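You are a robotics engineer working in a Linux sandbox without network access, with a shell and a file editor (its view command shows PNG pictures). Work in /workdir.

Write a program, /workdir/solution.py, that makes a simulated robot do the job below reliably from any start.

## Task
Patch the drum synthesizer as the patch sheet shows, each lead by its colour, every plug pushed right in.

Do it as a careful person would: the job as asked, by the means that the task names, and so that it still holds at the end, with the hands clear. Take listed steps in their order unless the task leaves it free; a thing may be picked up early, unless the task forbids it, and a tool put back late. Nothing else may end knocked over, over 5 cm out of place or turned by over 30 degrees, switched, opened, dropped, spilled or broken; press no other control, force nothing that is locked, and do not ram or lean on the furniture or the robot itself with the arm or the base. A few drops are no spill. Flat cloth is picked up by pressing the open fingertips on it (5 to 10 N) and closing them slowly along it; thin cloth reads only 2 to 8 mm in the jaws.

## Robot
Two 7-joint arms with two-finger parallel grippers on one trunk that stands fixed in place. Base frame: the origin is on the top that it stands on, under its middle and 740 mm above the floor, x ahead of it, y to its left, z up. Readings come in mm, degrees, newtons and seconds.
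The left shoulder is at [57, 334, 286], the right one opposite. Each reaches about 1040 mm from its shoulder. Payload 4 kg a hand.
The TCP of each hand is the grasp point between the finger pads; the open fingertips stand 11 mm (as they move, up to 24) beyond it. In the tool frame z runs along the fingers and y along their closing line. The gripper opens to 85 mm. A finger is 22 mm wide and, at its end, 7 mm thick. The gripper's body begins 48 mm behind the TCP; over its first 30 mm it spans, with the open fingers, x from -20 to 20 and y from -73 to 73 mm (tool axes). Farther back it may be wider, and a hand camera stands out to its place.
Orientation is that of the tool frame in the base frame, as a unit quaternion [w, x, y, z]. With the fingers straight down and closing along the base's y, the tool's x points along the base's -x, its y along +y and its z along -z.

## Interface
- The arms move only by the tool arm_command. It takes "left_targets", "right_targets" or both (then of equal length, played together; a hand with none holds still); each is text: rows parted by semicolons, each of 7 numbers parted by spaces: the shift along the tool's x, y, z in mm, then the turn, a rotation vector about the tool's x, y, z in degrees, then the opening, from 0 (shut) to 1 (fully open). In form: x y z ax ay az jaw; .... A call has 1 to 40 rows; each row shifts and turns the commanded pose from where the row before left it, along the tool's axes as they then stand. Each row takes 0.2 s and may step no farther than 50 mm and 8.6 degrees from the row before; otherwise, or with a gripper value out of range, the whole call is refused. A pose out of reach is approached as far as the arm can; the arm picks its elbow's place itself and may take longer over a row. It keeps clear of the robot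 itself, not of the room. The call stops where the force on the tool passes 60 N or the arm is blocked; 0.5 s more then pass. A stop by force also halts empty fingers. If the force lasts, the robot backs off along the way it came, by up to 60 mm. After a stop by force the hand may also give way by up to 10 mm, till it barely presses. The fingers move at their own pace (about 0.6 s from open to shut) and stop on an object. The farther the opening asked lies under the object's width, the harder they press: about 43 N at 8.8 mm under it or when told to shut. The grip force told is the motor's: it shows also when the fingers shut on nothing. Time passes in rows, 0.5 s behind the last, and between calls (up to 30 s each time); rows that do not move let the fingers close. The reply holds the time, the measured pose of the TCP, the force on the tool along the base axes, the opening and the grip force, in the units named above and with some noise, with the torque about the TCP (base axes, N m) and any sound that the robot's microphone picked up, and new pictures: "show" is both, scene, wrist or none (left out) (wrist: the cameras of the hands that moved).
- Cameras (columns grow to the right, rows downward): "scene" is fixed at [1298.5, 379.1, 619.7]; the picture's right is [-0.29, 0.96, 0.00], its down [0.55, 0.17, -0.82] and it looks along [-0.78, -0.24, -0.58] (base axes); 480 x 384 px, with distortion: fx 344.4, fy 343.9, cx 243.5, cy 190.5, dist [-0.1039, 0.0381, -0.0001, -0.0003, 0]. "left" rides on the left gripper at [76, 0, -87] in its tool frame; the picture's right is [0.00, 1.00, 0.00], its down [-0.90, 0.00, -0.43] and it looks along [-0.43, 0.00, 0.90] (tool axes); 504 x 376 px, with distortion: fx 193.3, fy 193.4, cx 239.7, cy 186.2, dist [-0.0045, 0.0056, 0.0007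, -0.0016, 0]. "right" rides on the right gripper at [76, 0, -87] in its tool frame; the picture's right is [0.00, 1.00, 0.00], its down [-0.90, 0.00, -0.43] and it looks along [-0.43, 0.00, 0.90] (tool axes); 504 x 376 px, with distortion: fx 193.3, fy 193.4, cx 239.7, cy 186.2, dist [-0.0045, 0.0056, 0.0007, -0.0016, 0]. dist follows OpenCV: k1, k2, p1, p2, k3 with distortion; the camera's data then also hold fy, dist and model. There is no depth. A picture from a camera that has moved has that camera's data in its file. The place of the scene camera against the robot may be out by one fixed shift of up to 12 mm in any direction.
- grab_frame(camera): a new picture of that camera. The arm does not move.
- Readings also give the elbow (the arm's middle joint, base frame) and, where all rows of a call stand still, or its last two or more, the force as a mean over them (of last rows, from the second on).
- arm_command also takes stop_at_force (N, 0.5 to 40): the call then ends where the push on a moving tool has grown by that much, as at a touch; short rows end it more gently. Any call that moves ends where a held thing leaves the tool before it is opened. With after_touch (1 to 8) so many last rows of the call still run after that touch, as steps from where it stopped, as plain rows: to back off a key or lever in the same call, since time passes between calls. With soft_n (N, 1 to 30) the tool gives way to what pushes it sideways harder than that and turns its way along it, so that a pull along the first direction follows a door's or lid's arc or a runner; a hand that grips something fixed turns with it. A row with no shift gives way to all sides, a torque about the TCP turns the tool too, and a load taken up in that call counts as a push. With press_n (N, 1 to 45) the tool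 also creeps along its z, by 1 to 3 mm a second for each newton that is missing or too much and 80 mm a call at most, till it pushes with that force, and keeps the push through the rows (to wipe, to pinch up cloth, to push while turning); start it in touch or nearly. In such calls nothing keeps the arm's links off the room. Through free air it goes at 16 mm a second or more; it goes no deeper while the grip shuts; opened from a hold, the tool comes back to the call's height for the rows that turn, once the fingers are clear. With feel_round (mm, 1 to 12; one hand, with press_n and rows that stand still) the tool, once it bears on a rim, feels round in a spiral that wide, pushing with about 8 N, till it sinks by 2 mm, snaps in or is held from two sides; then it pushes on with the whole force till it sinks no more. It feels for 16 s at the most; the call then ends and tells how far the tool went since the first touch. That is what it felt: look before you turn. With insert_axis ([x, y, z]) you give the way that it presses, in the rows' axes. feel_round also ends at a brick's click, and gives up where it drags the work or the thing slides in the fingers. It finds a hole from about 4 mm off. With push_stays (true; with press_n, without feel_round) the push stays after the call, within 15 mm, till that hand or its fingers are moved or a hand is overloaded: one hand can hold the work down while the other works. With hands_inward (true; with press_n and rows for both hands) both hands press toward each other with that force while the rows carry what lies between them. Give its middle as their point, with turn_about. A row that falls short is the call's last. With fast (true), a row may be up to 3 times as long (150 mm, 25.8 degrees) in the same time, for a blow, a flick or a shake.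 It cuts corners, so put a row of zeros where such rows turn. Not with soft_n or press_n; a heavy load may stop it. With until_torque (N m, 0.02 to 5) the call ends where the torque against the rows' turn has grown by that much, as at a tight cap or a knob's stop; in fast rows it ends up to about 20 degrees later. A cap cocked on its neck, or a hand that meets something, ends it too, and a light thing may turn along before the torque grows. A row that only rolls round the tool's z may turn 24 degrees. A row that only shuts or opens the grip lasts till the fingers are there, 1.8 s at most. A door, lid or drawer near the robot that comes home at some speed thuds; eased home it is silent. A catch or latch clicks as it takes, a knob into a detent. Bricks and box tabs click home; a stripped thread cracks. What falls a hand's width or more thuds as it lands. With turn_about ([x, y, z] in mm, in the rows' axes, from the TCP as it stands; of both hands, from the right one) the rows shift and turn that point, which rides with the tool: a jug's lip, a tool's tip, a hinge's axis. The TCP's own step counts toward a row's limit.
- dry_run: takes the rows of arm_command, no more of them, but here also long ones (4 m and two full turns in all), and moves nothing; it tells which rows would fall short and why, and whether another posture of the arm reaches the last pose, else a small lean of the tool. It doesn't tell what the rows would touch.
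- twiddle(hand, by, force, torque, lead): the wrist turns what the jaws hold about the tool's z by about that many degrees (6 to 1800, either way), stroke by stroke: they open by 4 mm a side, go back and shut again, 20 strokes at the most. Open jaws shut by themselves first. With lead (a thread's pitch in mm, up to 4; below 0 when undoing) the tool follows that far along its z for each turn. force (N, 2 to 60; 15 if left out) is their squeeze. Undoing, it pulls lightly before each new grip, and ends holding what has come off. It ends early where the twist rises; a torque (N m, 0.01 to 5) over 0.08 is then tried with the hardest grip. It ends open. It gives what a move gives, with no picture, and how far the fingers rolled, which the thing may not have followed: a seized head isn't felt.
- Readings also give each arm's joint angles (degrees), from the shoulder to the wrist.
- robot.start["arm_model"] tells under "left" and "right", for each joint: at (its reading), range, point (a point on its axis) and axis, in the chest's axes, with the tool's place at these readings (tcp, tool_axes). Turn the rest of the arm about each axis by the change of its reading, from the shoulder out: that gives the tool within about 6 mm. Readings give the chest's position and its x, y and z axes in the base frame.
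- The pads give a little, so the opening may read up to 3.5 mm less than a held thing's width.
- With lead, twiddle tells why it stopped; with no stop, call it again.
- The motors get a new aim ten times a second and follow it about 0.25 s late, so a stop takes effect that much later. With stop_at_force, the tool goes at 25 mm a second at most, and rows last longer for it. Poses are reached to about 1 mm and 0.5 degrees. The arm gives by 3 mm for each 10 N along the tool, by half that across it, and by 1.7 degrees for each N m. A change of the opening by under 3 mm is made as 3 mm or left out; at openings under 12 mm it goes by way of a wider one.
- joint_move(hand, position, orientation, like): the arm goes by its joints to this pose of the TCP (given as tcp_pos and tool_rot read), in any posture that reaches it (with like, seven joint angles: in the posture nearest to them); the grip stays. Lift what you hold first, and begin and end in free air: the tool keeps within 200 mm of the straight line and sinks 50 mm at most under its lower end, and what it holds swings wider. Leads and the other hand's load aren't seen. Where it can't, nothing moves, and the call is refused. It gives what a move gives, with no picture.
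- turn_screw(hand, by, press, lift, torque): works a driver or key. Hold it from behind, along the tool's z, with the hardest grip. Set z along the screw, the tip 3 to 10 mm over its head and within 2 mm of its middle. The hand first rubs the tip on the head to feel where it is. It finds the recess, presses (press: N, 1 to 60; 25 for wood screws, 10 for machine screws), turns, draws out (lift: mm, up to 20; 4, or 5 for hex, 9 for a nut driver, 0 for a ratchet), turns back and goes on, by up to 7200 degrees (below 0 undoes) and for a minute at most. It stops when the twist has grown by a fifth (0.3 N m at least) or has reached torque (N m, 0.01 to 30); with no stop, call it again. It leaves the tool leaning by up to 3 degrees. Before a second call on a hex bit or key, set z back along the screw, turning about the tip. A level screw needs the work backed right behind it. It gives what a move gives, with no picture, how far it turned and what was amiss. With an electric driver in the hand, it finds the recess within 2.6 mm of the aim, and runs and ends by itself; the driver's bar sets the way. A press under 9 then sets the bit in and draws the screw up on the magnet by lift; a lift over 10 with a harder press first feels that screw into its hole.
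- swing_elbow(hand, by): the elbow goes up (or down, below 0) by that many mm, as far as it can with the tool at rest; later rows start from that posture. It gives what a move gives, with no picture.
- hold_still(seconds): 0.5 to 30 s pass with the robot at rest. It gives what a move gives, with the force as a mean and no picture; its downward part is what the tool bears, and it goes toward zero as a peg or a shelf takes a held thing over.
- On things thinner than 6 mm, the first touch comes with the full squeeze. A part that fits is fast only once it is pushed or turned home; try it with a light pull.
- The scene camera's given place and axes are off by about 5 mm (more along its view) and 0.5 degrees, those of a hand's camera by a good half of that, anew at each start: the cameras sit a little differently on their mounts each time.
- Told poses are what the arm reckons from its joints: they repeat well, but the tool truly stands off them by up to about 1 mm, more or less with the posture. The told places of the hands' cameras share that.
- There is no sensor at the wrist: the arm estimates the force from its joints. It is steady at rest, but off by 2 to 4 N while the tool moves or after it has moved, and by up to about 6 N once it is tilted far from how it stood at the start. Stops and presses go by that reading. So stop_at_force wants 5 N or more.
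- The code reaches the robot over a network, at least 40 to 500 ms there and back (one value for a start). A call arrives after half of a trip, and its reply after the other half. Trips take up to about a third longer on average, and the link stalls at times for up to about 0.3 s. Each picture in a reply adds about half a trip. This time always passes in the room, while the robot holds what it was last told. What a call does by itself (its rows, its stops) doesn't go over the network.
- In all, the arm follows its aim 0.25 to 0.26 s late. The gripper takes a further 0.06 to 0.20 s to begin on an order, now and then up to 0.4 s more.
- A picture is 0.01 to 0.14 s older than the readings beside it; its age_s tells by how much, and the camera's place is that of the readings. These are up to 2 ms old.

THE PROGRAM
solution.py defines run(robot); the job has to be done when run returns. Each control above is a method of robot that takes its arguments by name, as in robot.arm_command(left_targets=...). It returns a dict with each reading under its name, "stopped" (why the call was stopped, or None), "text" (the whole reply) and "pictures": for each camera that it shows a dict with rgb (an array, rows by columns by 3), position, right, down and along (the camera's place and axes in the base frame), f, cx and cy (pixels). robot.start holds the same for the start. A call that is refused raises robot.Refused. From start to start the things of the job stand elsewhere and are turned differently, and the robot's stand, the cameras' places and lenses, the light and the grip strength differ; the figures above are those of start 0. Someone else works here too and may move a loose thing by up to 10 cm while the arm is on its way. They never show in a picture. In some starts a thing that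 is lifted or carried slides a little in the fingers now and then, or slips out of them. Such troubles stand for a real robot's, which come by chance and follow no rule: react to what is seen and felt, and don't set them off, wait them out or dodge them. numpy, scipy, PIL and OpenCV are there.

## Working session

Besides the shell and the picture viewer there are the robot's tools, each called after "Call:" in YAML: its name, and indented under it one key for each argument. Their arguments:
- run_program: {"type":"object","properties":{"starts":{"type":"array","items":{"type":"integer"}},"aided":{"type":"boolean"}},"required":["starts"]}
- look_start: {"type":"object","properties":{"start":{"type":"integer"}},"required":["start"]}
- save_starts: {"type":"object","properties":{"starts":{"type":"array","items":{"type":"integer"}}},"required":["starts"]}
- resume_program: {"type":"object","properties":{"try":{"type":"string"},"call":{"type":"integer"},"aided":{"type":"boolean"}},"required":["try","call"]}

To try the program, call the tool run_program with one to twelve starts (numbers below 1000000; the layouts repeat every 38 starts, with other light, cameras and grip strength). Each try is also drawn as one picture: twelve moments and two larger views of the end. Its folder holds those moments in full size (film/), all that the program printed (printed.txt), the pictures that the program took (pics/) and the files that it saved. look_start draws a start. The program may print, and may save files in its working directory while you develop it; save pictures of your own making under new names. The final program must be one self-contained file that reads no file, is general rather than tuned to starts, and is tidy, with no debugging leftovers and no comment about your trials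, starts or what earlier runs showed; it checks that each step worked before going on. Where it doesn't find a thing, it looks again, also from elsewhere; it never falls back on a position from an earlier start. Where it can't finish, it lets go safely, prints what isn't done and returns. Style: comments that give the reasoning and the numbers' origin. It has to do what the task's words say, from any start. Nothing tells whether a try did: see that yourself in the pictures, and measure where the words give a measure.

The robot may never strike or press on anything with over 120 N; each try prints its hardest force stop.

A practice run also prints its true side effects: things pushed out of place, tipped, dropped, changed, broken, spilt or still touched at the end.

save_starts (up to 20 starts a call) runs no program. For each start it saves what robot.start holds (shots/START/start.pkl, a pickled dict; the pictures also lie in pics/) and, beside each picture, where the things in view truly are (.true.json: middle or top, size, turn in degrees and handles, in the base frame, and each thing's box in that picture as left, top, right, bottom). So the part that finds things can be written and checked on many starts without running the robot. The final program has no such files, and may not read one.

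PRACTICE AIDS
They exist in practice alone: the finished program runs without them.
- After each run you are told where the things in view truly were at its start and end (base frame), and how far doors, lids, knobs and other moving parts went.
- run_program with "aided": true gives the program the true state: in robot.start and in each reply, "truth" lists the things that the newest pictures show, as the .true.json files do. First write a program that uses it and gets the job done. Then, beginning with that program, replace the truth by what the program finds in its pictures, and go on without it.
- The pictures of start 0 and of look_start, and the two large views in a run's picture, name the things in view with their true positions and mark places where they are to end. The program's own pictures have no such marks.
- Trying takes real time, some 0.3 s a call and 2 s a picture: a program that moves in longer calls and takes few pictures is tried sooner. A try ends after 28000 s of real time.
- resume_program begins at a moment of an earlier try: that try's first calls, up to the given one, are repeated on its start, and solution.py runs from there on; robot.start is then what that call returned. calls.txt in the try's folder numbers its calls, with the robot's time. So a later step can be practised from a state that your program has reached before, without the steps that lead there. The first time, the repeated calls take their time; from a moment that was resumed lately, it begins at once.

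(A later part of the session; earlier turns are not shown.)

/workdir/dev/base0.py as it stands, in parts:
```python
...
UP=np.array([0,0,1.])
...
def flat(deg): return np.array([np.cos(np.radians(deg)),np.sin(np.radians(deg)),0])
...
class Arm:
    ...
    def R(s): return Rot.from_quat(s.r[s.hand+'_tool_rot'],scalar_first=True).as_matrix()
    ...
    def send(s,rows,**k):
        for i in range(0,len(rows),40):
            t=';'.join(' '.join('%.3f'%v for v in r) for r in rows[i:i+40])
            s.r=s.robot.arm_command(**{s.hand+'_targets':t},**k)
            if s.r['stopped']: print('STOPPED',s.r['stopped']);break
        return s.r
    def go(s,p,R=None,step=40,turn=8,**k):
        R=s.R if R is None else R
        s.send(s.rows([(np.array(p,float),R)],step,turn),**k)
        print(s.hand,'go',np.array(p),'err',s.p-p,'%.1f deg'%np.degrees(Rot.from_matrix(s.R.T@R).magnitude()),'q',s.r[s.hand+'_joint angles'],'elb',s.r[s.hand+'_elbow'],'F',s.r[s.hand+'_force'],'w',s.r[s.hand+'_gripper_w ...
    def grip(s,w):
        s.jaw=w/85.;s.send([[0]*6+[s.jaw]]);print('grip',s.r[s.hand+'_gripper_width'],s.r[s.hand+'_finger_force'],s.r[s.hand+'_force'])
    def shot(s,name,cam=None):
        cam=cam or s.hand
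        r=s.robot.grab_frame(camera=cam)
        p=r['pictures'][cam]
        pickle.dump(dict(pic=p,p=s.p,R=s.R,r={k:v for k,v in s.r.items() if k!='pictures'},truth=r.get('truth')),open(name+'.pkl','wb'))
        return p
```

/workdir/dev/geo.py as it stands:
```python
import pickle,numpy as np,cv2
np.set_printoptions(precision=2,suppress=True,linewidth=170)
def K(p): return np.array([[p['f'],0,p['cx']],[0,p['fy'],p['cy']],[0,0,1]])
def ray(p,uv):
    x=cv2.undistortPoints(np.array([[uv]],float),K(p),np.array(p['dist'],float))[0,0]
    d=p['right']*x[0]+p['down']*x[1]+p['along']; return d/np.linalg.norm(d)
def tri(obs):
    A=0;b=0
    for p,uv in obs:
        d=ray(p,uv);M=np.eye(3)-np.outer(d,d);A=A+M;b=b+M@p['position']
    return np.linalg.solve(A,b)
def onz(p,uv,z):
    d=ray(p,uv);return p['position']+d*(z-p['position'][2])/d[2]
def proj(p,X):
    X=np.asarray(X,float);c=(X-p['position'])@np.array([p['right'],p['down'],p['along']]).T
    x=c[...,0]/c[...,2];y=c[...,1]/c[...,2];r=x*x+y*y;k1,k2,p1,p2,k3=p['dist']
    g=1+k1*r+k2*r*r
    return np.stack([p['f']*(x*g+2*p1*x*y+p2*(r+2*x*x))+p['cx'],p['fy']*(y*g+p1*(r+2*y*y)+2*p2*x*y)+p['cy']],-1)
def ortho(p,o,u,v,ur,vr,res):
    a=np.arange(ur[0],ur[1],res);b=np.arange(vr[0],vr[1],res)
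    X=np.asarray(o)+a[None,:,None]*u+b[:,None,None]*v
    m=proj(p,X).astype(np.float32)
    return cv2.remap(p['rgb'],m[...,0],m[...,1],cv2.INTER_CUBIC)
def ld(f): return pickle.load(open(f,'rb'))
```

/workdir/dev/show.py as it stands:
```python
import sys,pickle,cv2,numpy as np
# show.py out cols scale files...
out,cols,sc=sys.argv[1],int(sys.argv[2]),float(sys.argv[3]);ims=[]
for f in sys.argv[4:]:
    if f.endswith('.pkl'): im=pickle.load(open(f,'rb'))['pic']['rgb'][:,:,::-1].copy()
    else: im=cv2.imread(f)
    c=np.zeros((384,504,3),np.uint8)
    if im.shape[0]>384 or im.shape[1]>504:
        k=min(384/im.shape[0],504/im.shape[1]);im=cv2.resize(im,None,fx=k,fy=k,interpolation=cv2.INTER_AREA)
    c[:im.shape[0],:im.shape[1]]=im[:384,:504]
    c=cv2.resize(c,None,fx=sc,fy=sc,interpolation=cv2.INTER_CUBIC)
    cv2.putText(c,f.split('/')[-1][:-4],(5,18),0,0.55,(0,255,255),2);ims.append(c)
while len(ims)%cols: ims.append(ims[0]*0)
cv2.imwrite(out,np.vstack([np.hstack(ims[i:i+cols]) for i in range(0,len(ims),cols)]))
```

```bash
cd /workdir; R=runs/004_start0; head -9 $R/printed.txt; python3 dev/show.py v/a.png 3 1.25 $R/b1b.pkl $R/b1c.pkl $R/b1cr.pkl $R/b1d.pkl $R/b1dr.pkl $R/b1e.pkl $R/b1er.pkl $R/b1f.pkl $R/b1fr.pkl
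```

```text
right go [ 600 -250  200] err [ 0.5 -0.1  1.3] 0.1 deg q [125.1, -87.0, 103.0, 76.7, 0.1, 67.7, 98.9] elb [312.0, -666.0, 314.0] F [0.3, -2.3, -1.3] w 85.3 t 3.6
left go [505.2 -56.8 200. ] err [ 1.  -0.2  0.2] 0.3 deg q [29.2, 37.8, -20.6, 76.1, 15.2, 58.6, -8.7] elb [287.2, 210.1, 620.0] F [-0.7, 1.7, -0.2] w 30.2 t 7.8
left go [505.2 -56.8  83.5] err [-0.5 -0.1  0.6] 0.2 deg q [47.6, 46.9, 11.6, 128.1, 10.1, -50.5, -11.5] elb [272.0, 105.9, 572.1] F [-1.3, 0.3, 0.6] w 30.2 t 10.3
left go [505.2 -56.8  41.5] err [ 0.1 -0.1 -0.2] 0.4 deg q [47.5, 54.3, 10.9, 127.0, 7.7, -56.5, -10.8] elb [295.0, 80.9, 530.0] F [-0.7, 0.8, 0.0] w 30.2 t 11.5
STOPPED stopped in row 7 (left hand): the force on the tool changed by as much as was asked; the commanded pose now lies on the row's line, as far along as the tool got
left go [505.2 -56.8  28.5] err [-0.2 -0.2  5. ] 0.3 deg q [47.2, 55.9, 10.8, 126.8, 7.9, -58.3, -10.3] elb [301.2, 78.0, 521.0] F [-1.6, 0.0, 1.1] w 30.2 t 13.8
touch [-0.2 -0.2  0. ]
left go [505.  -57.   35.5] err [-0.1 -0.2  0.3] 0.4 deg q [47.4, 55.1, 10.9, 126.7, 7.9, -57.0, -10.2] elb [298.1, 78.9, 525.0] F [-1.7, 0.4, -0.3] w 30.2 t 14.5
grip 14.0 42.2 [-1.7, 0.1, -0.2]
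```

View /workdir/v/a.png

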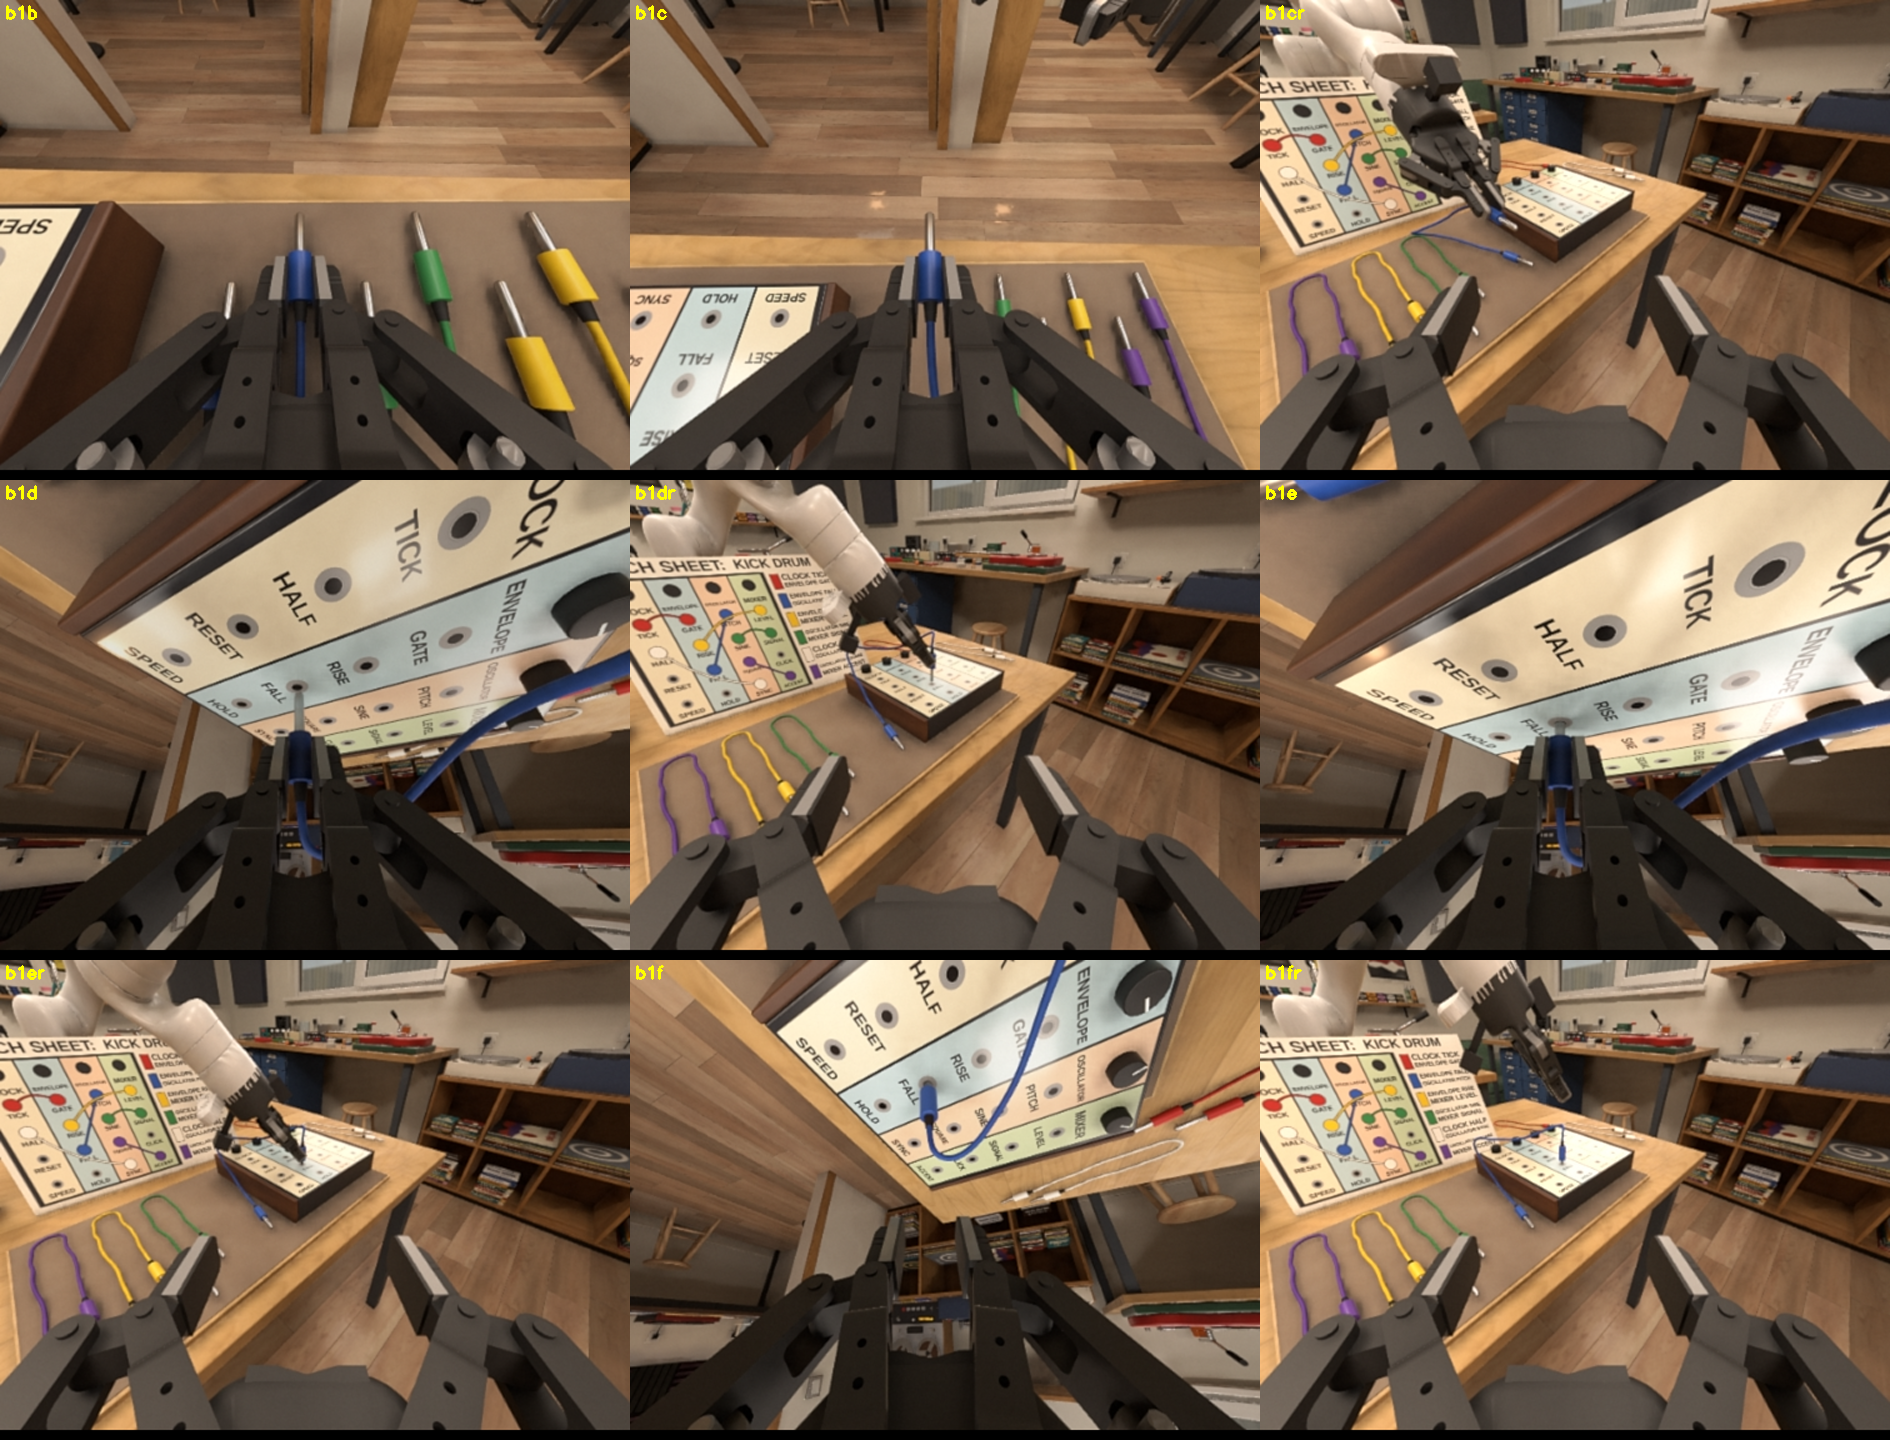

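```bash
cd /workdir; sed -n 13,24p runs/004_start0/calls.txt; cat > dev/e3.py <<'E'
def run(robot):
    L=Arm(robot,'left');Rr=Arm(robot,'right');L.jaw=0
    a=47.54;O=np.array([496.55,122.61,58.2]);U=flat(a);V=flat(a-90)
    J=O+U*56+V*92;tt=np.array([19.8,-.5,59.3])
    print(L.p,L.R@tt+L.p-J)
    R0=L.R
    for k in range(22):
        F=np.array(L.r['left_force']);lat=F*[1,1,0]*0.08*(np.linalg.norm(F[:2])>2)
        d=R0.T@(np.array([0,0,-2.5 if k else -8])+lat)
        L.send([[*d,0,0,0,0]]+[[0]*7]*2)
        e=L.p+L.R@tt-J
        print(k,'tip',e,'F',L.r['left_force'],L.r['left_moment'],L.r['left_gripper_width'],L.r['stopped'],L.r['text'].split('chest axes')[1][60:])
        if k in (8,12,16):L.shot('c%d'%k)
        if L.r['left_force'][2]>52 or L.r['stopped']:break
    print(L.r['text']);print(L.r.keys())
    L.shot('cz');L.grip(28);L.shot('cy')
E
cat dev/base0.py dev/e3.py > solution.py
```

```text
13 20.3 s arm_command
14 22.7 s arm_command
15 23.6 s arm_command
16 23.7 s grab_frame
17 23.8 s grab_frame
18 24.9 s arm_command
19 26.1 s arm_command
20 27.2 s arm_command
21 28.4 s arm_command
22 29.9 s arm_command
23 31.3 s arm_command
24 33.1 s arm_command
```

Call:
resume_program:
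  try: "runs/004_start0"
  call: 15

```text
start 0: the program ran to its end; ended at 51 s after 28 calls; force stops 0; side effects: none; picture: runs/005_start0/film.png
truly, at the start (base frame, mm): synth lead middle [455.0, 479.0, 3.0]; synth lead plug middle [593.0, 407.0, 7.0], turned 69.0 degrees; synth lead plug middle [564.0, 459.0, 7.0], turned 69.0 degrees; synth lead middle [424.0, 43.0, 14.0]; synth lead plug middle [524.0, -75.0, 18.0], turned 47.0 degrees; synth lead plug middle [517.0, -15.0, 18.0], turned 47.0 degrees; synth lead middle [321.0, -66.0, 14.0]; synth lead plug middle [422.0, -184.0, 18.0], turned 47.0 degrees; synth lead plug middle [414.0, -125.0, 18.0], turned 47.0 degrees; synth lead middle [372.0, -11.0, 14.0]; synth lead plug middle [473.0, -129.0, 18.0], turned 47.0 degrees; synth lead plug middle [465.0, -70.0, 18.0], turned 47.0 degrees; synth lead middle [690.0, 449.0, 3.0]; synth lead plug middle [817.0, 359.0, 7.0], turned 61.0 degrees; synth lead plug middle [795.0, 415.0, 7.0], turned 61.0 degrees; synth lead middle [269.0, -120.0, 14.0]
truly, at the end (base frame, mm): synth lead middle [455.0, 479.0, 3.0]; synth lead plug middle [593.0, 407.0, 7.0], turned 69.0 degrees; synth lead plug middle [564.0, 459.0, 7.0], turned 69.0 degrees; synth lead middle [502.0, 107.0, 77.0]; synth lead plug middle [602.0, 101.0, 65.0], turned -68.0 degrees; synth lead plug middle [534.0, -6.0, 18.0], turned -148.0 degrees; synth lead middle [321.0, -66.0, 14.0]; synth lead plug middle [422.0, -184.0, 18.0], turned 47.0 degrees; synth lead plug middle [414.0, -125.0, 18.0], turned 47.0 degrees; synth lead middle [372.0, -11.0, 14.0]; synth lead plug middle [473.0, -129.0, 18.0], turned 47.0 degrees; synth lead plug middle [465.0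, -70.0, 18.0], turned 47.0 degrees; synth lead middle [690.0, 449.0, 3.0]; synth lead plug middle [817.0, 359.0, 7.0], turned 61.0 degrees; synth lead plug middle [795.0, 415.0, 7.0], turned 61.0 degrees; synth lead middle [269.0, -120.0, 14.0]
-0.1, 9.9] [-0.14, -0.03, 0.17] 14.0 None 
9 tip [  0.5  -0.4 -14.9] F [-3.6, 0.4, 13.2] [-0.1, -0.05, 0.2] 14.0 None 
10 tip [  0.7  -0.3 -15.5] F [-3.6, 0.7, 16.6] [-0.05, -0.14, 0.32] 14.0 None , 1.0]]
11 tip [  1.   -0.2 -15.8] F [-3.7, 1.2, 18.1] [-0.03, -0.14, 0.28] 14.0 None , 1.0]]
12 tip [  1.3  -0.3 -16.2] F [-3.5, 0.8, 20.8] [-0.13, -0.13, 0.25] 14.0 None , 1.0]]
13 tip [  1.7  -0.3 -16.6] F [-4.5, 1.5, 25.0] [-0.08, -0.23, 0.28] 14.0 None , 1.0]]
14 tip [  1.8  -0.5 -22.3] F [-2.4, 1.4, 18.4] [-0.14, -0.41, 0.02] 14.0 None , 1.0]]
15 tip [  1.4  -0.5 -24.2] F [-2.4, 1.5, 18.2] [-0.11, -0.39, 0.03] 14.0 None , 1.0]]
16 tip [  2.   -0.7 -27. ] F [-3.0, 0.6, 19.4] [0.02, -0.34, 0.1] 14.0 None , 1.0]]
heard: snap
17 tip [  2.1  -0.9 -27. ] F [-3.3, 0.1, 22.6] [0.0, -0.33, 0.1] 14.0 None , 1.0]]
18 tip [  2.2  -0.7 -27. ] F [-4.3, 0.4, 25.8] [0.03, -0.32, 0.09] 14.0 None , 1.0]]
19 tip [  2.4  -0.9 -27.1] F [-4.3, 0.9, 29.9] [0.11, -0.36, 0.23] 14.0 None , 1.0]]
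20 tip [  2.5  -0.7 -27.3] F [-6.2, 1.2, 33.1] [0.1, -0.47, 0.3] 14.0 None , 1.0]]
21 tip [  2.7  -0.6 -29.6] F [-5.9, 1.5, 33.0] [0.16, -0.48, 0.51] 14.0 None , 1.0]]
time: 49.4
left_tcp_pos: [585.4, 95.0, 87.7]
left_tool_rot: [0.318, -0.167, 0.932, 0.053]
left_force: [-5.9, 1.5, 33.0]
left_mean force: [-5.99, 1.65, 32.91]
left_moment: [0.16, -0.48, 0.51]
left_gripper_width: 14.0
left_finger_force: 42.9
left_joint angles: [11.9, 53.6, -46.8, 102.7, 92.5, 65.3, 51.7]
left_elbow: [390.0, 268.0, 539.0]
right_tcp_pos: [599.7, -249.7, 200.6]
right_tool_rot: [-0.455, 0.541, 0.542, 0.454]
right_force: [-0.6, -1.7, -1.0]
right_mean force: [-0.54, -1.71, -1.02]
right_moment: [0.41, 0.11, -0.27]
right_gripper_width: 85.3
right_finger_force: 0.1
right_joint angles: [125.0, -87.1, 103.0, 77.0, 0.2, 67.6, 98.9]
right_elbow: [312.0, -665.8, 313.1]
left joints allow a turn about the tool's z of: [120.0, -230.0]
chest position: [-0.2, -0.1, 286.0]
chest axes: [[1.0, 0.0, 0.0007], [0.0, 1.0, 0.0001], [-0.0007, -0.0001, 1.0]]
dict_keys(['stopped', 'text', 'time', 'left_tcp_pos', 'left_tool_rot', 'left_force', 'left_mean force', 'left_moment', 'left_gripper_width', 'left_finger_force', 'left_joint angles', 'left_elbow', 'right_tcp_pos', 'right_tool_rot', 'right_force', 'right_mean force', 'right_moment', 'right_gripper_width', 'right_finger_force', 'right_joint angles', 'right_elbow', "left joints allow a turn about the tool's z of", 'chest position', 'chest axes', 'pictures'])
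grip 28.4 0.1 [-0.9, 0.3, 0.6]
```

```bash
cd /workdir; R=runs/005_start0; head -12 $R/printed.txt; python3 dev/show.py v/a.png 2 1.5 $R/c12.pkl $R/c16.pkl $R/cz.pkl $R/cy.pkl
```

```text
[585.2  96.3 125.9] [0.1 0.4 7.9]
0 tip [-0.1 -0.4 -0.3] F [-0.8, -1.2, 0.0] [-0.35, 0.09, 0.24] 14.0 None 
1 tip [ 0.2 -0.4 -1.7] F [0.4, -2.5, 2.1] [-0.37, 0.3, 0.31] 14.0 None 
2 tip [ 0.1 -0.3 -5.2] F [-0.9, -0.9, 1.5] [-0.32, 0.08, 0.17] 14.0 None 
3 tip [ 0.2 -0.3 -6.4] F [-0.8, 0.1, 3.5] [-0.19, 0.05, 0.19] 14.0 None 
4 tip [ 0.4 -0.5 -7.4] F [-1.5, 1.7, 4.9] [-0.23, -0.05, 0.16] 14.0 None 
5 tip [ 0.4 -0.4 -8. ] F [-2.9, 1.1, 8.2] [-0.26, -0.14, 0.25] 14.0 None 
6 tip [  0.4  -0.6 -11.2] F [-0.9, 0.2, 7.4] [-0.25, 0.06, 0.29] 14.0 None 
7 tip [  0.5  -0.5 -13.8] F [-1.3, -0.3, 6.9] [-0.21, -0.1, 0.18] 14.0 None 
8 tip [  0.6  -0.6 -14.4] F [-2.4, -0.1, 9.9] [-0.14, -0.03, 0.17] 14.0 None 
9 tip [  0.5  -0.4 -14.9] F [-3.6, 0.4, 13.2] [-0.1, -0.05, 0.2] 14.0 None 
10 tip [  0.7  -0.3 -15.5] F [-3.6, 0.7, 16.6] [-0.05, -0.14, 0.32] 14.0 None , 1.0]]
```

View /workdir/v/a.png

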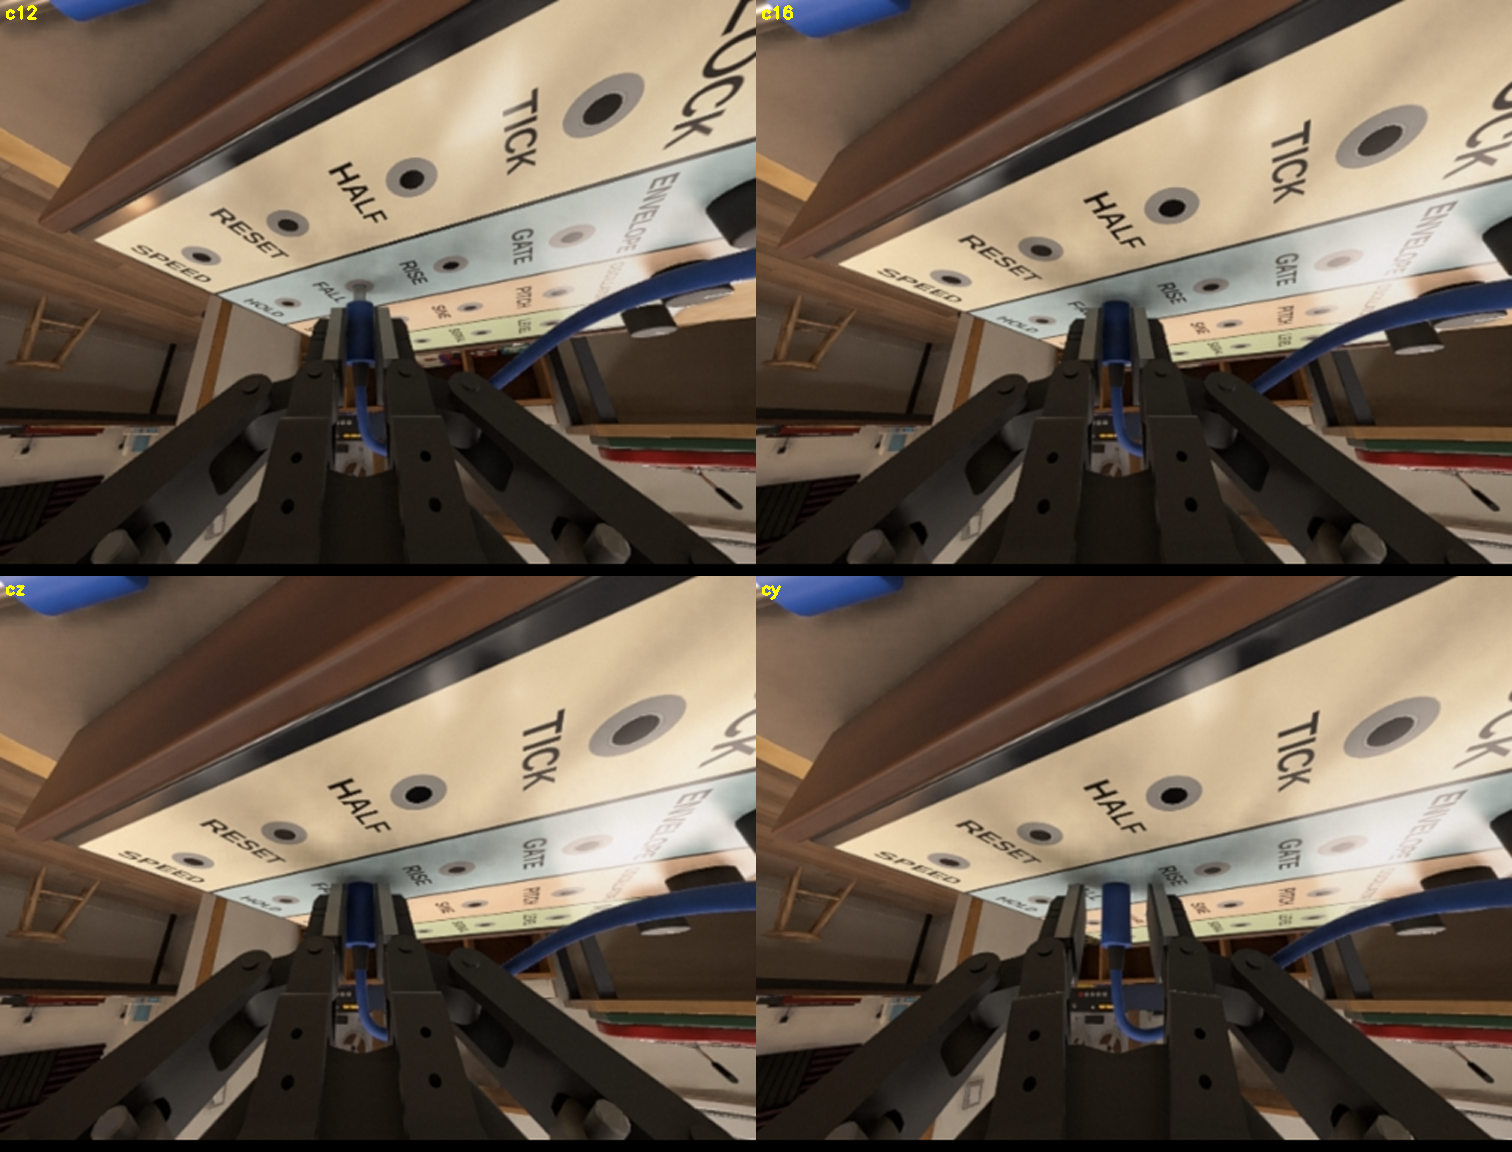

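```bash
cd /workdir; cat > dev/e4.py <<'E'
def run(robot):
    L=Arm(robot,'left');Rr=Arm(robot,'right');L.jaw=0
    a=47.54;O=np.array([496.55,122.61,58.6]);U=flat(a);V=flat(a-90)
    J=O+U*56+V*92;tt=np.array([19.8,-.5,59.3])
    R0=L.R;h=flat(200);s=flat(290)
    import io,contextlib
    for nm,d in (('h',h),('s',s)):
      for o in (-2.5,-1.7,-1,1,1.7,2.5):
        with contextlib.redirect_stdout(io.StringIO()):
            L.go(J+d*o+[0,0,3]-R0@tt,R0);L.go(J+d*o+[0,0,3]-R0@tt,R0)
            L.go(J+d*o+[0,0,-7]-R0@tt,R0,step=2)
        print(nm,o,'tip',L.p+L.R@tt-J,'F',L.r['left_force'])
        L.send([[*(R0.T@[0,0,10]),0,0,0,0]])
    L.shot('d0')
    for i in range(2):L.go(J+h*2.5+s*1.5+[0,0,3]-R0@tt,R0)
    L.send([[0]*7]*3,press_n=30,feel_round=5,insert_axis=[float(v) for v in R0.T@-UP])
    print(L.r['text']);print('tip',L.p+L.R@tt-J)
    L.shot('d1');L.grip(28);print('tip',L.p+L.R@tt-J);L.send([[*(R0.T@[0,0,20]),0,0,0,L.jaw]]);print('tip',L.p+L.R@tt-J);L.shot('d2')
E
cat dev/base0.py dev/e4.py > solution.py
```

```text
(no output)
```

Call:
resume_program:
  try: "runs/004_start0"
  call: 15

```text
start 0: the program ran to its end; ended at 82 s after 56 calls; force stops 0; side effects: none; picture: runs/006_start0/film.png
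truly, at the start (base frame, mm): synth lead middle [455.0, 479.0, 3.0]; synth lead plug middle [593.0, 407.0, 7.0], turned 69.0 degrees; synth lead plug middle [564.0, 459.0, 7.0], turned 69.0 degrees; synth lead middle [424.0, 43.0, 14.0]; synth lead plug middle [524.0, -75.0, 18.0], turned 47.0 degrees; synth lead plug middle [517.0, -15.0, 18.0], turned 47.0 degrees; synth lead middle [321.0, -66.0, 14.0]; synth lead plug middle [422.0, -184.0, 18.0], turned 47.0 degrees; synth lead plug middle [414.0, -125.0, 18.0], turned 47.0 degrees; synth lead middle [372.0, -11.0, 14.0]; synth lead plug middle [473.0, -129.0, 18.0], turned 47.0 degrees; synth lead plug middle [465.0, -70.0, 18.0], turned 47.0 degrees; synth lead middle [690.0, 449.0, 3.0]; synth lead plug middle [817.0, 359.0, 7.0], turned 61.0 degrees; synth lead plug middle [795.0, 415.0, 7.0], turned 61.0 degrees; synth lead middle [269.0, -120.0, 14.0]
truly, at the end (base frame, mm): synth lead middle [455.0, 479.0, 3.0]; synth lead plug middle [593.0, 407.0, 7.0], turned 69.0 degrees; synth lead plug middle [564.0, 459.0, 7.0], turned 69.0 degrees; synth lead middle [502.0, 107.0, 77.0]; synth lead plug middle [602.0, 101.0, 65.0], turned -71.0 degrees; synth lead plug middle [534.0, -6.0, 18.0], turned -148.0 degrees; synth lead middle [321.0, -66.0, 14.0]; synth lead plug middle [422.0, -184.0, 18.0], turned 47.0 degrees; synth lead plug middle [414.0, -125.0, 18.0], turned 47.0 degrees; synth lead middle [372.0, -11.0, 14.0]; synth lead plug middle [473.0, -129.0, 18.0], turned 47.0 degrees; synth lead plug middle [465.0, -70.0, 18.0], turned 47.0 degrees; synth lead middle [690.0, 449.0, 3.0]; synth lead plug middle [817.0, 359.0, 7.0], turned 61.0 degrees; synth lead plug middle [795.0, 415.0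, 7.0], turned 61.0 degrees; synth lead middle [269.0, -120.0, 14.0]
h -2.5 tip [3.1 0.7 2.6] F [-2.8, 1.0, 13.8]
h -1.7 tip [ 1.2 -0.2 -6.2] F [-1.7, -2.8, 1.5]
h -1 tip [ 0.9 -0.1 -6.2] F [-0.8, 1.5, 1.7]
h 1 tip [-0.  -0.2 -6. ] F [1.2, -2.5, 1.9]
h 1.7 tip [-1.3 -0.8 -6.5] F [0.6, -0.1, 1.1]
h 2.5 tip [-2.  -1.2 -5.8] F [0.9, -0.2, 0.2]
s -2.5 tip [-0.3  1.8  2.7] F [-4.5, 1.7, 14.4]
s -1.7 tip [0.5 1.9 2.8] F [-2.0, 1.5, 12.3]
s -1 tip [1.1 0.9 2.8] F [-3.7, 1.4, 13.0]
s 1 tip [ 1.3 -1.2  2.8] F [-3.8, 2.6, 14.0]
s 1.7 tip [ 1.3 -2.   2.6] F [-4.0, 2.2, 13.8]
s 2.5 tip [ 2.1 -1.9  2.7] F [-3.9, 2.7, 14.2]
left go [583.3  93.7 121.4] err [ 0.9 -0.4  0.4] 0.3 deg q [9.6, 50.1, -50.1, 100.4, 86.0, 65.8, 59.7] elb [377.0, 284.1, 558.8] F [0.8, 0.3, -1.3] w 14.0 t 71.4
left go [583.3  93.7 121.4] err [-0.5  0.2  0.2] 0.4 deg q [10.0, 50.2, -49.9, 100.0, 85.5, 66.5, 59.8] elb [377.1, 282.0, 558.9] F [0.3, -0.6, -1.4] w 14.0 t 72.1
STOPPED stopped in row 3 (left hand): it sank and bears again, or is held from two sides; the commanded pose is now the measured one
time: 80.5
left_tcp_pos: [583.9, 94.3, 87.6]
left_tool_rot: [0.361, -0.168, 0.915, 0.065]
left_force: [-0.9, 2.0, 1.6]
left_mean force: [-1.98, 0.7, 9.99]
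left_moment: [-0.32, 0.11, 0.0]
left_gripper_width: 14.0
left_finger_force: 42.7
left_joint angles: [16.7, 53.7, -42.6, 104.9, 96.5, 67.9, 44.3]
left_elbow: [383.8, 240.0, 539.0]
right_tcp_pos: [599.8, -249.7, 200.2]
right_tool_rot: [-0.455, 0.541, 0.542, 0.454]
right_force: [-0.1, -1.5, -1.2]
right_mean force: [-0.54, -1.67, -0.99]
right_moment: [0.46, 0.12, -0.22]
right_gripper_width: 85.3
right_finger_force: 0.1
right_joint angles: [125.0, -87.2, 103.0, 77.0, 0.3, 67.6, 98.9]
right_elbow: [312.0, -665.8, 313.1]
left joints allow a turn about the tool's z of: [130.0, -220.0]
the left tool went since the first touch: [0.4, 0.5, -22.5]
chest position: [0.0, -0.1, 286.0]
chest axes: [[1.0, 0.0, 0.0], [0.0, 1.0, 0.0], [0.0, 0.0, 1.0]]
heard: snap
stopped in row 3 (left hand): it sank and bears again, or is held from two sides; the commanded pose is now the measured one
tip [  6.2   1.1 -27.9]
grip 28.4 0.1 [-0.8, 1.0, 1.0]
tip [  6.1   1.  -27.9]
tip [ 3.1  0.3 -7.9]
```

```bash
cd /workdir; head -20 runs/006_start0/printed.txt
```

```text
h -2.5 tip [3.1 0.7 2.6] F [-2.8, 1.0, 13.8]
h -1.7 tip [ 1.2 -0.2 -6.2] F [-1.7, -2.8, 1.5]
h -1 tip [ 0.9 -0.1 -6.2] F [-0.8, 1.5, 1.7]
h 1 tip [-0.  -0.2 -6. ] F [1.2, -2.5, 1.9]
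h 1.7 tip [-1.3 -0.8 -6.5] F [0.6, -0.1, 1.1]
h 2.5 tip [-2.  -1.2 -5.8] F [0.9, -0.2, 0.2]
s -2.5 tip [-0.3  1.8  2.7] F [-4.5, 1.7, 14.4]
s -1.7 tip [0.5 1.9 2.8] F [-2.0, 1.5, 12.3]
s -1 tip [1.1 0.9 2.8] F [-3.7, 1.4, 13.0]
s 1 tip [ 1.3 -1.2  2.8] F [-3.8, 2.6, 14.0]
s 1.7 tip [ 1.3 -2.   2.6] F [-4.0, 2.2, 13.8]
s 2.5 tip [ 2.1 -1.9  2.7] F [-3.9, 2.7, 14.2]
left go [583.3  93.7 121.4] err [ 0.9 -0.4  0.4] 0.3 deg q [9.6, 50.1, -50.1, 100.4, 86.0, 65.8, 59.7] elb [377.0, 284.1, 558.8] F [0.8, 0.3, -1.3] w 14.0 t 71.4
left go [583.3  93.7 121.4] err [-0.5  0.2  0.2] 0.4 deg q [10.0, 50.2, -49.9, 100.0, 85.5, 66.5, 59.8] elb [377.1, 282.0, 558.9] F [0.3, -0.6, -1.4] w 14.0 t 72.1
STOPPED stopped in row 3 (left hand): it sank and bears again, or is held from two sides; the commanded pose is now the measured one
time: 80.5
left_tcp_pos: [583.9, 94.3, 87.6]
left_tool_rot: [0.361, -0.168, 0.915, 0.065]
left_force: [-0.9, 2.0, 1.6]
left_mean force: [-1.98, 0.7, 9.99]
```

```bash
cd /workdir; cat > t3.py <<'E'
import sys,time;sys.path.insert(0,'dev')
from geo import *
import json
UP=np.array([0,0,1.])
def flat(deg): return np.array([np.cos(np.radians(deg)),np.sin(np.radians(deg)),0])
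STR=[(238,220,178),(172,190,190),(235,186,146),(186,196,138)]
def feat(im):
    f=np.log(im.astype(np.float32)+12)
    return np.dstack([f.mean(2)*.5,(f[...,0]-f[...,2])*2,(f[...,1]-(f[...,0]+f[...,2])/2)*4])
def drawing(u,v):
    col=np.clip(np.floor(u/56+.5),0,3).astype(int)
    im=np.array(STR,np.float32)[col]
    row=np.clip(np.round(v/46),0,3)
    im[np.hypot(u-col*56,v-row*46)<5.5]=70
    im[np.hypot(u-col*56,v+50)<11]=50
    im[(np.abs(u-84)>112)|(v<-68)|(v>165)]=(65,45,35)
    return im
def find(p,res=4):
    im=ortho(p,[0,0,59],np.array([1.,0,0]),np.array([0,1.,0]),(100,1100),(-800,800),res)
    F=feat(im);best=[]
    n=int(170/res);g=np.arange(-n,n+1)*res;X,Y=np.meshgrid(g,g)
    for yaw in range(0,360,5):
        c,s=np.cos(np.radians(yaw)),np.sin(np.radians(yaw))
        u=X*c+Y*s+84;v=X*s-Y*c+48
        T=feat(cv2.GaussianBlur(drawing(u,v),(0,0),.8));M=((np.abs(u-84)<122)&(np.abs(v-48)<122)).astype(np.float32)
        T=(T-(T*M[...,None]).sum((0,1))/M.sum())*M[...,None]
        num=cv2.matchTemplate(F,T,cv2.TM_CCORR)
        var=cv2.matchTemplate((F*F).sum(2),M,cv2.TM_CCORR)-sum(cv2.matchTemplate(F[...,k].copy(),M,cv2.TM_CCORR)**2 for k in range(3))/M.sum()
        m=num/np.sqrt(np.maximum(var,M.sum()*.02)*(T*T).sum())
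        j,i=np.unravel_index(m.argmax(),m.shape);best.append((m.max(),yaw,100+(i+n)*res,-800+(j+n)*res))
    best.sort(reverse=True);b=best[0]
    sec=max(x[0] for x in best if abs((x[1]-b[1]+180)%360-180)>40)
    return b,sec
ims=[]
for i in range(38):
    s=ld(f'shots/{i}/start.pkl');t=time.time();b,sec=find(s['pictures']['scene']);b2,sec2=find(s['pictures']['left'])
    print(i,np.array(b),'%.2f'%sec,np.array(b2),'%.2f'%sec2,'%.1f'%(time.time()-t))
    U=flat(b[1]);V=flat(b[1]-90);O=np.array([b[2],b[3],5])-U*84-V*48
    ims.append(ortho(s['pictures']['scene'],O,U,V,(-480,620),(-350,300),3.6))
ims+=[ims[0]*0]*4
cv2.imwrite('v/a.png',np.vstack([np.hstack(ims[k:k+6]) for k in range(0,42,6)])[:,:,::-1])
E
python3 t3.py
```

```text
0 [  0.7  45.  580.  144. ] 0.43 [  0.8  45.  588.  152. ] 0.35 1.7
1 [  0.84  45.   600.   168.  ] 0.36 [  0.71  45.   600.   160.  ] 0.32 1.7
2 [  0.86  50.   584.   144.  ] 0.44 [  0.68  45.   584.   140.  ] 0.35 1.7
3 [  0.79  45.   588.   140.  ] 0.45 [  0.71  45.   596.   152.  ] 0.35 1.7
4 [  0.77  45.   584.   140.  ] 0.44 [  0.68  45.   580.   132.  ] 0.34 1.8
5 [  0.8  40.  604.  128. ] 0.41 [  0.6  40.  596.  136. ] 0.40 1.8
6 [  0.89  45.   612.   156.  ] 0.45 [  0.48  45.   696.   256.  ] 0.35 1.8
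7 [  0.86  45.   576.   120.  ] 0.47 [  0.71  45.   584.   124.  ] 0.33 1.7
8 [  0.88  45.   588.   140.  ] 0.41 [  0.82  45.   588.   140.  ] 0.39 1.8
9 [  0.9  45.  640.  156. ] 0.46 [  0.72  45.   624.   164.  ] 0.39 1.8
10 [  0.89  45.   592.   176.  ] 0.36 [  0.69  45.   600.   160.  ] 0.35 1.8
11 [  0.9  45.  580.  144. ] 0.45 [  0.72  45.   576.   140.  ] 0.41 1.8
12 [  0.77  45.   608.   176.  ] 0.44 [  0.7  45.  616.  180. ] 0.46 1.8
13 [  0.92  45.   604.   140.  ] 0.45 [  0.84  45.   604.   148.  ] 0.40 1.8
14 [  0.85  45.   616.   156.  ] 0.47 [  0.81  45.   608.   156.  ] 0.36 1.7
15 [  0.89  45.   568.   136.  ] 0.45 [  0.4  45.  584.  132. ] 0.34 1.8
16 [  0.84  45.   596.   164.  ] 0.40 [  0.77  45.   604.   168.  ] 0.35 1.8
17 [  0.85  45.   616.   152.  ] 0.48 [  0.66  45.   596.   144.  ] 0.40 1.7
18 [  0.9  45.  624.  168. ] 0.44 [  0.78  50.   620.   172.  ] 0.36 1.8
19 [  0.89  90.   492.   320.  ] 0.48 [  0.54  90.   504.   324.  ] 0.35 1.9
20 [  0.83  45.   592.   128.  ] 0.43 [  0.65  45.   596.   132.  ] 0.33 1.8
21 [  0.88  45.   588.   152.  ] 0.47 [  0.82  45.   600.   144.  ] 0.34 1.8
22 [  0.91  45.   588.   144.  ] 0.45 [  0.75  45.   596.   148.  ] 0.34 1.8
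23 [  0.85  45.   600.   164.  ] 0.46 [  0.77  45.   592.   148.  ] 0.37 1.8
24 [  0.88  45.   612.   148.  ] 0.46 [  0.69  45.   604.   152.  ] 0.34 1.8
25 [  0.88  45.   608.   164.  ] 0.41 [  0.76  45.   596.   156.  ] 0.33 1.7
26 [  0.87  45.   608.   156.  ] 0.41 [  0.6  45.  620.  164. ] 0.46 1.6
27 [  0.91  45.   596.   108.  ] 0.48 [  0.73  45.   584.   120.  ] 0.33 1.6
28 [  0.9  45.  620.  160. ] 0.42 [  0.63  45.   616.   160.  ] 0.39 1.7
29 [  0.87  45.   612.   172.  ] 0.43 [  0.59  45.   616.   168.  ] 0.36 1.6
30 [  0.89  45.   576.   124.  ] 0.45 [  0.72  45.   584.   124.  ] 0.39 1.6
31 [  0.75  50.   612.   164.  ] 0.44 [  0.63  45.   612.   176.  ] 0.32 1.7
32 [  0.9  45.  588.  160. ] 0.47 [  0.43  45.   596.   144.  ] 0.36 1.6
33 [  0.9  45.  608.  164. ] 0.44 [  0.63  45.   604.   156.  ] 0.36 1.6
34 [  0.86  40.   600.   156.  ] 0.42 [  0.56  40.   608.   160.  ] 0.32 1.6
35 [  0.77  45.   584.   156.  ] 0.51 [  0.54  45.   592.   160.  ] 0.38 1.6
36 [  0.92  45.   580.   180.  ] 0.45 [  0.62  45.   608.   176.  ] 0.36 1.7
37 [  0.89  45.   556.   144.  ] 0.43 [  0.76  45.   552.   128.  ] 0.38 1.7
```

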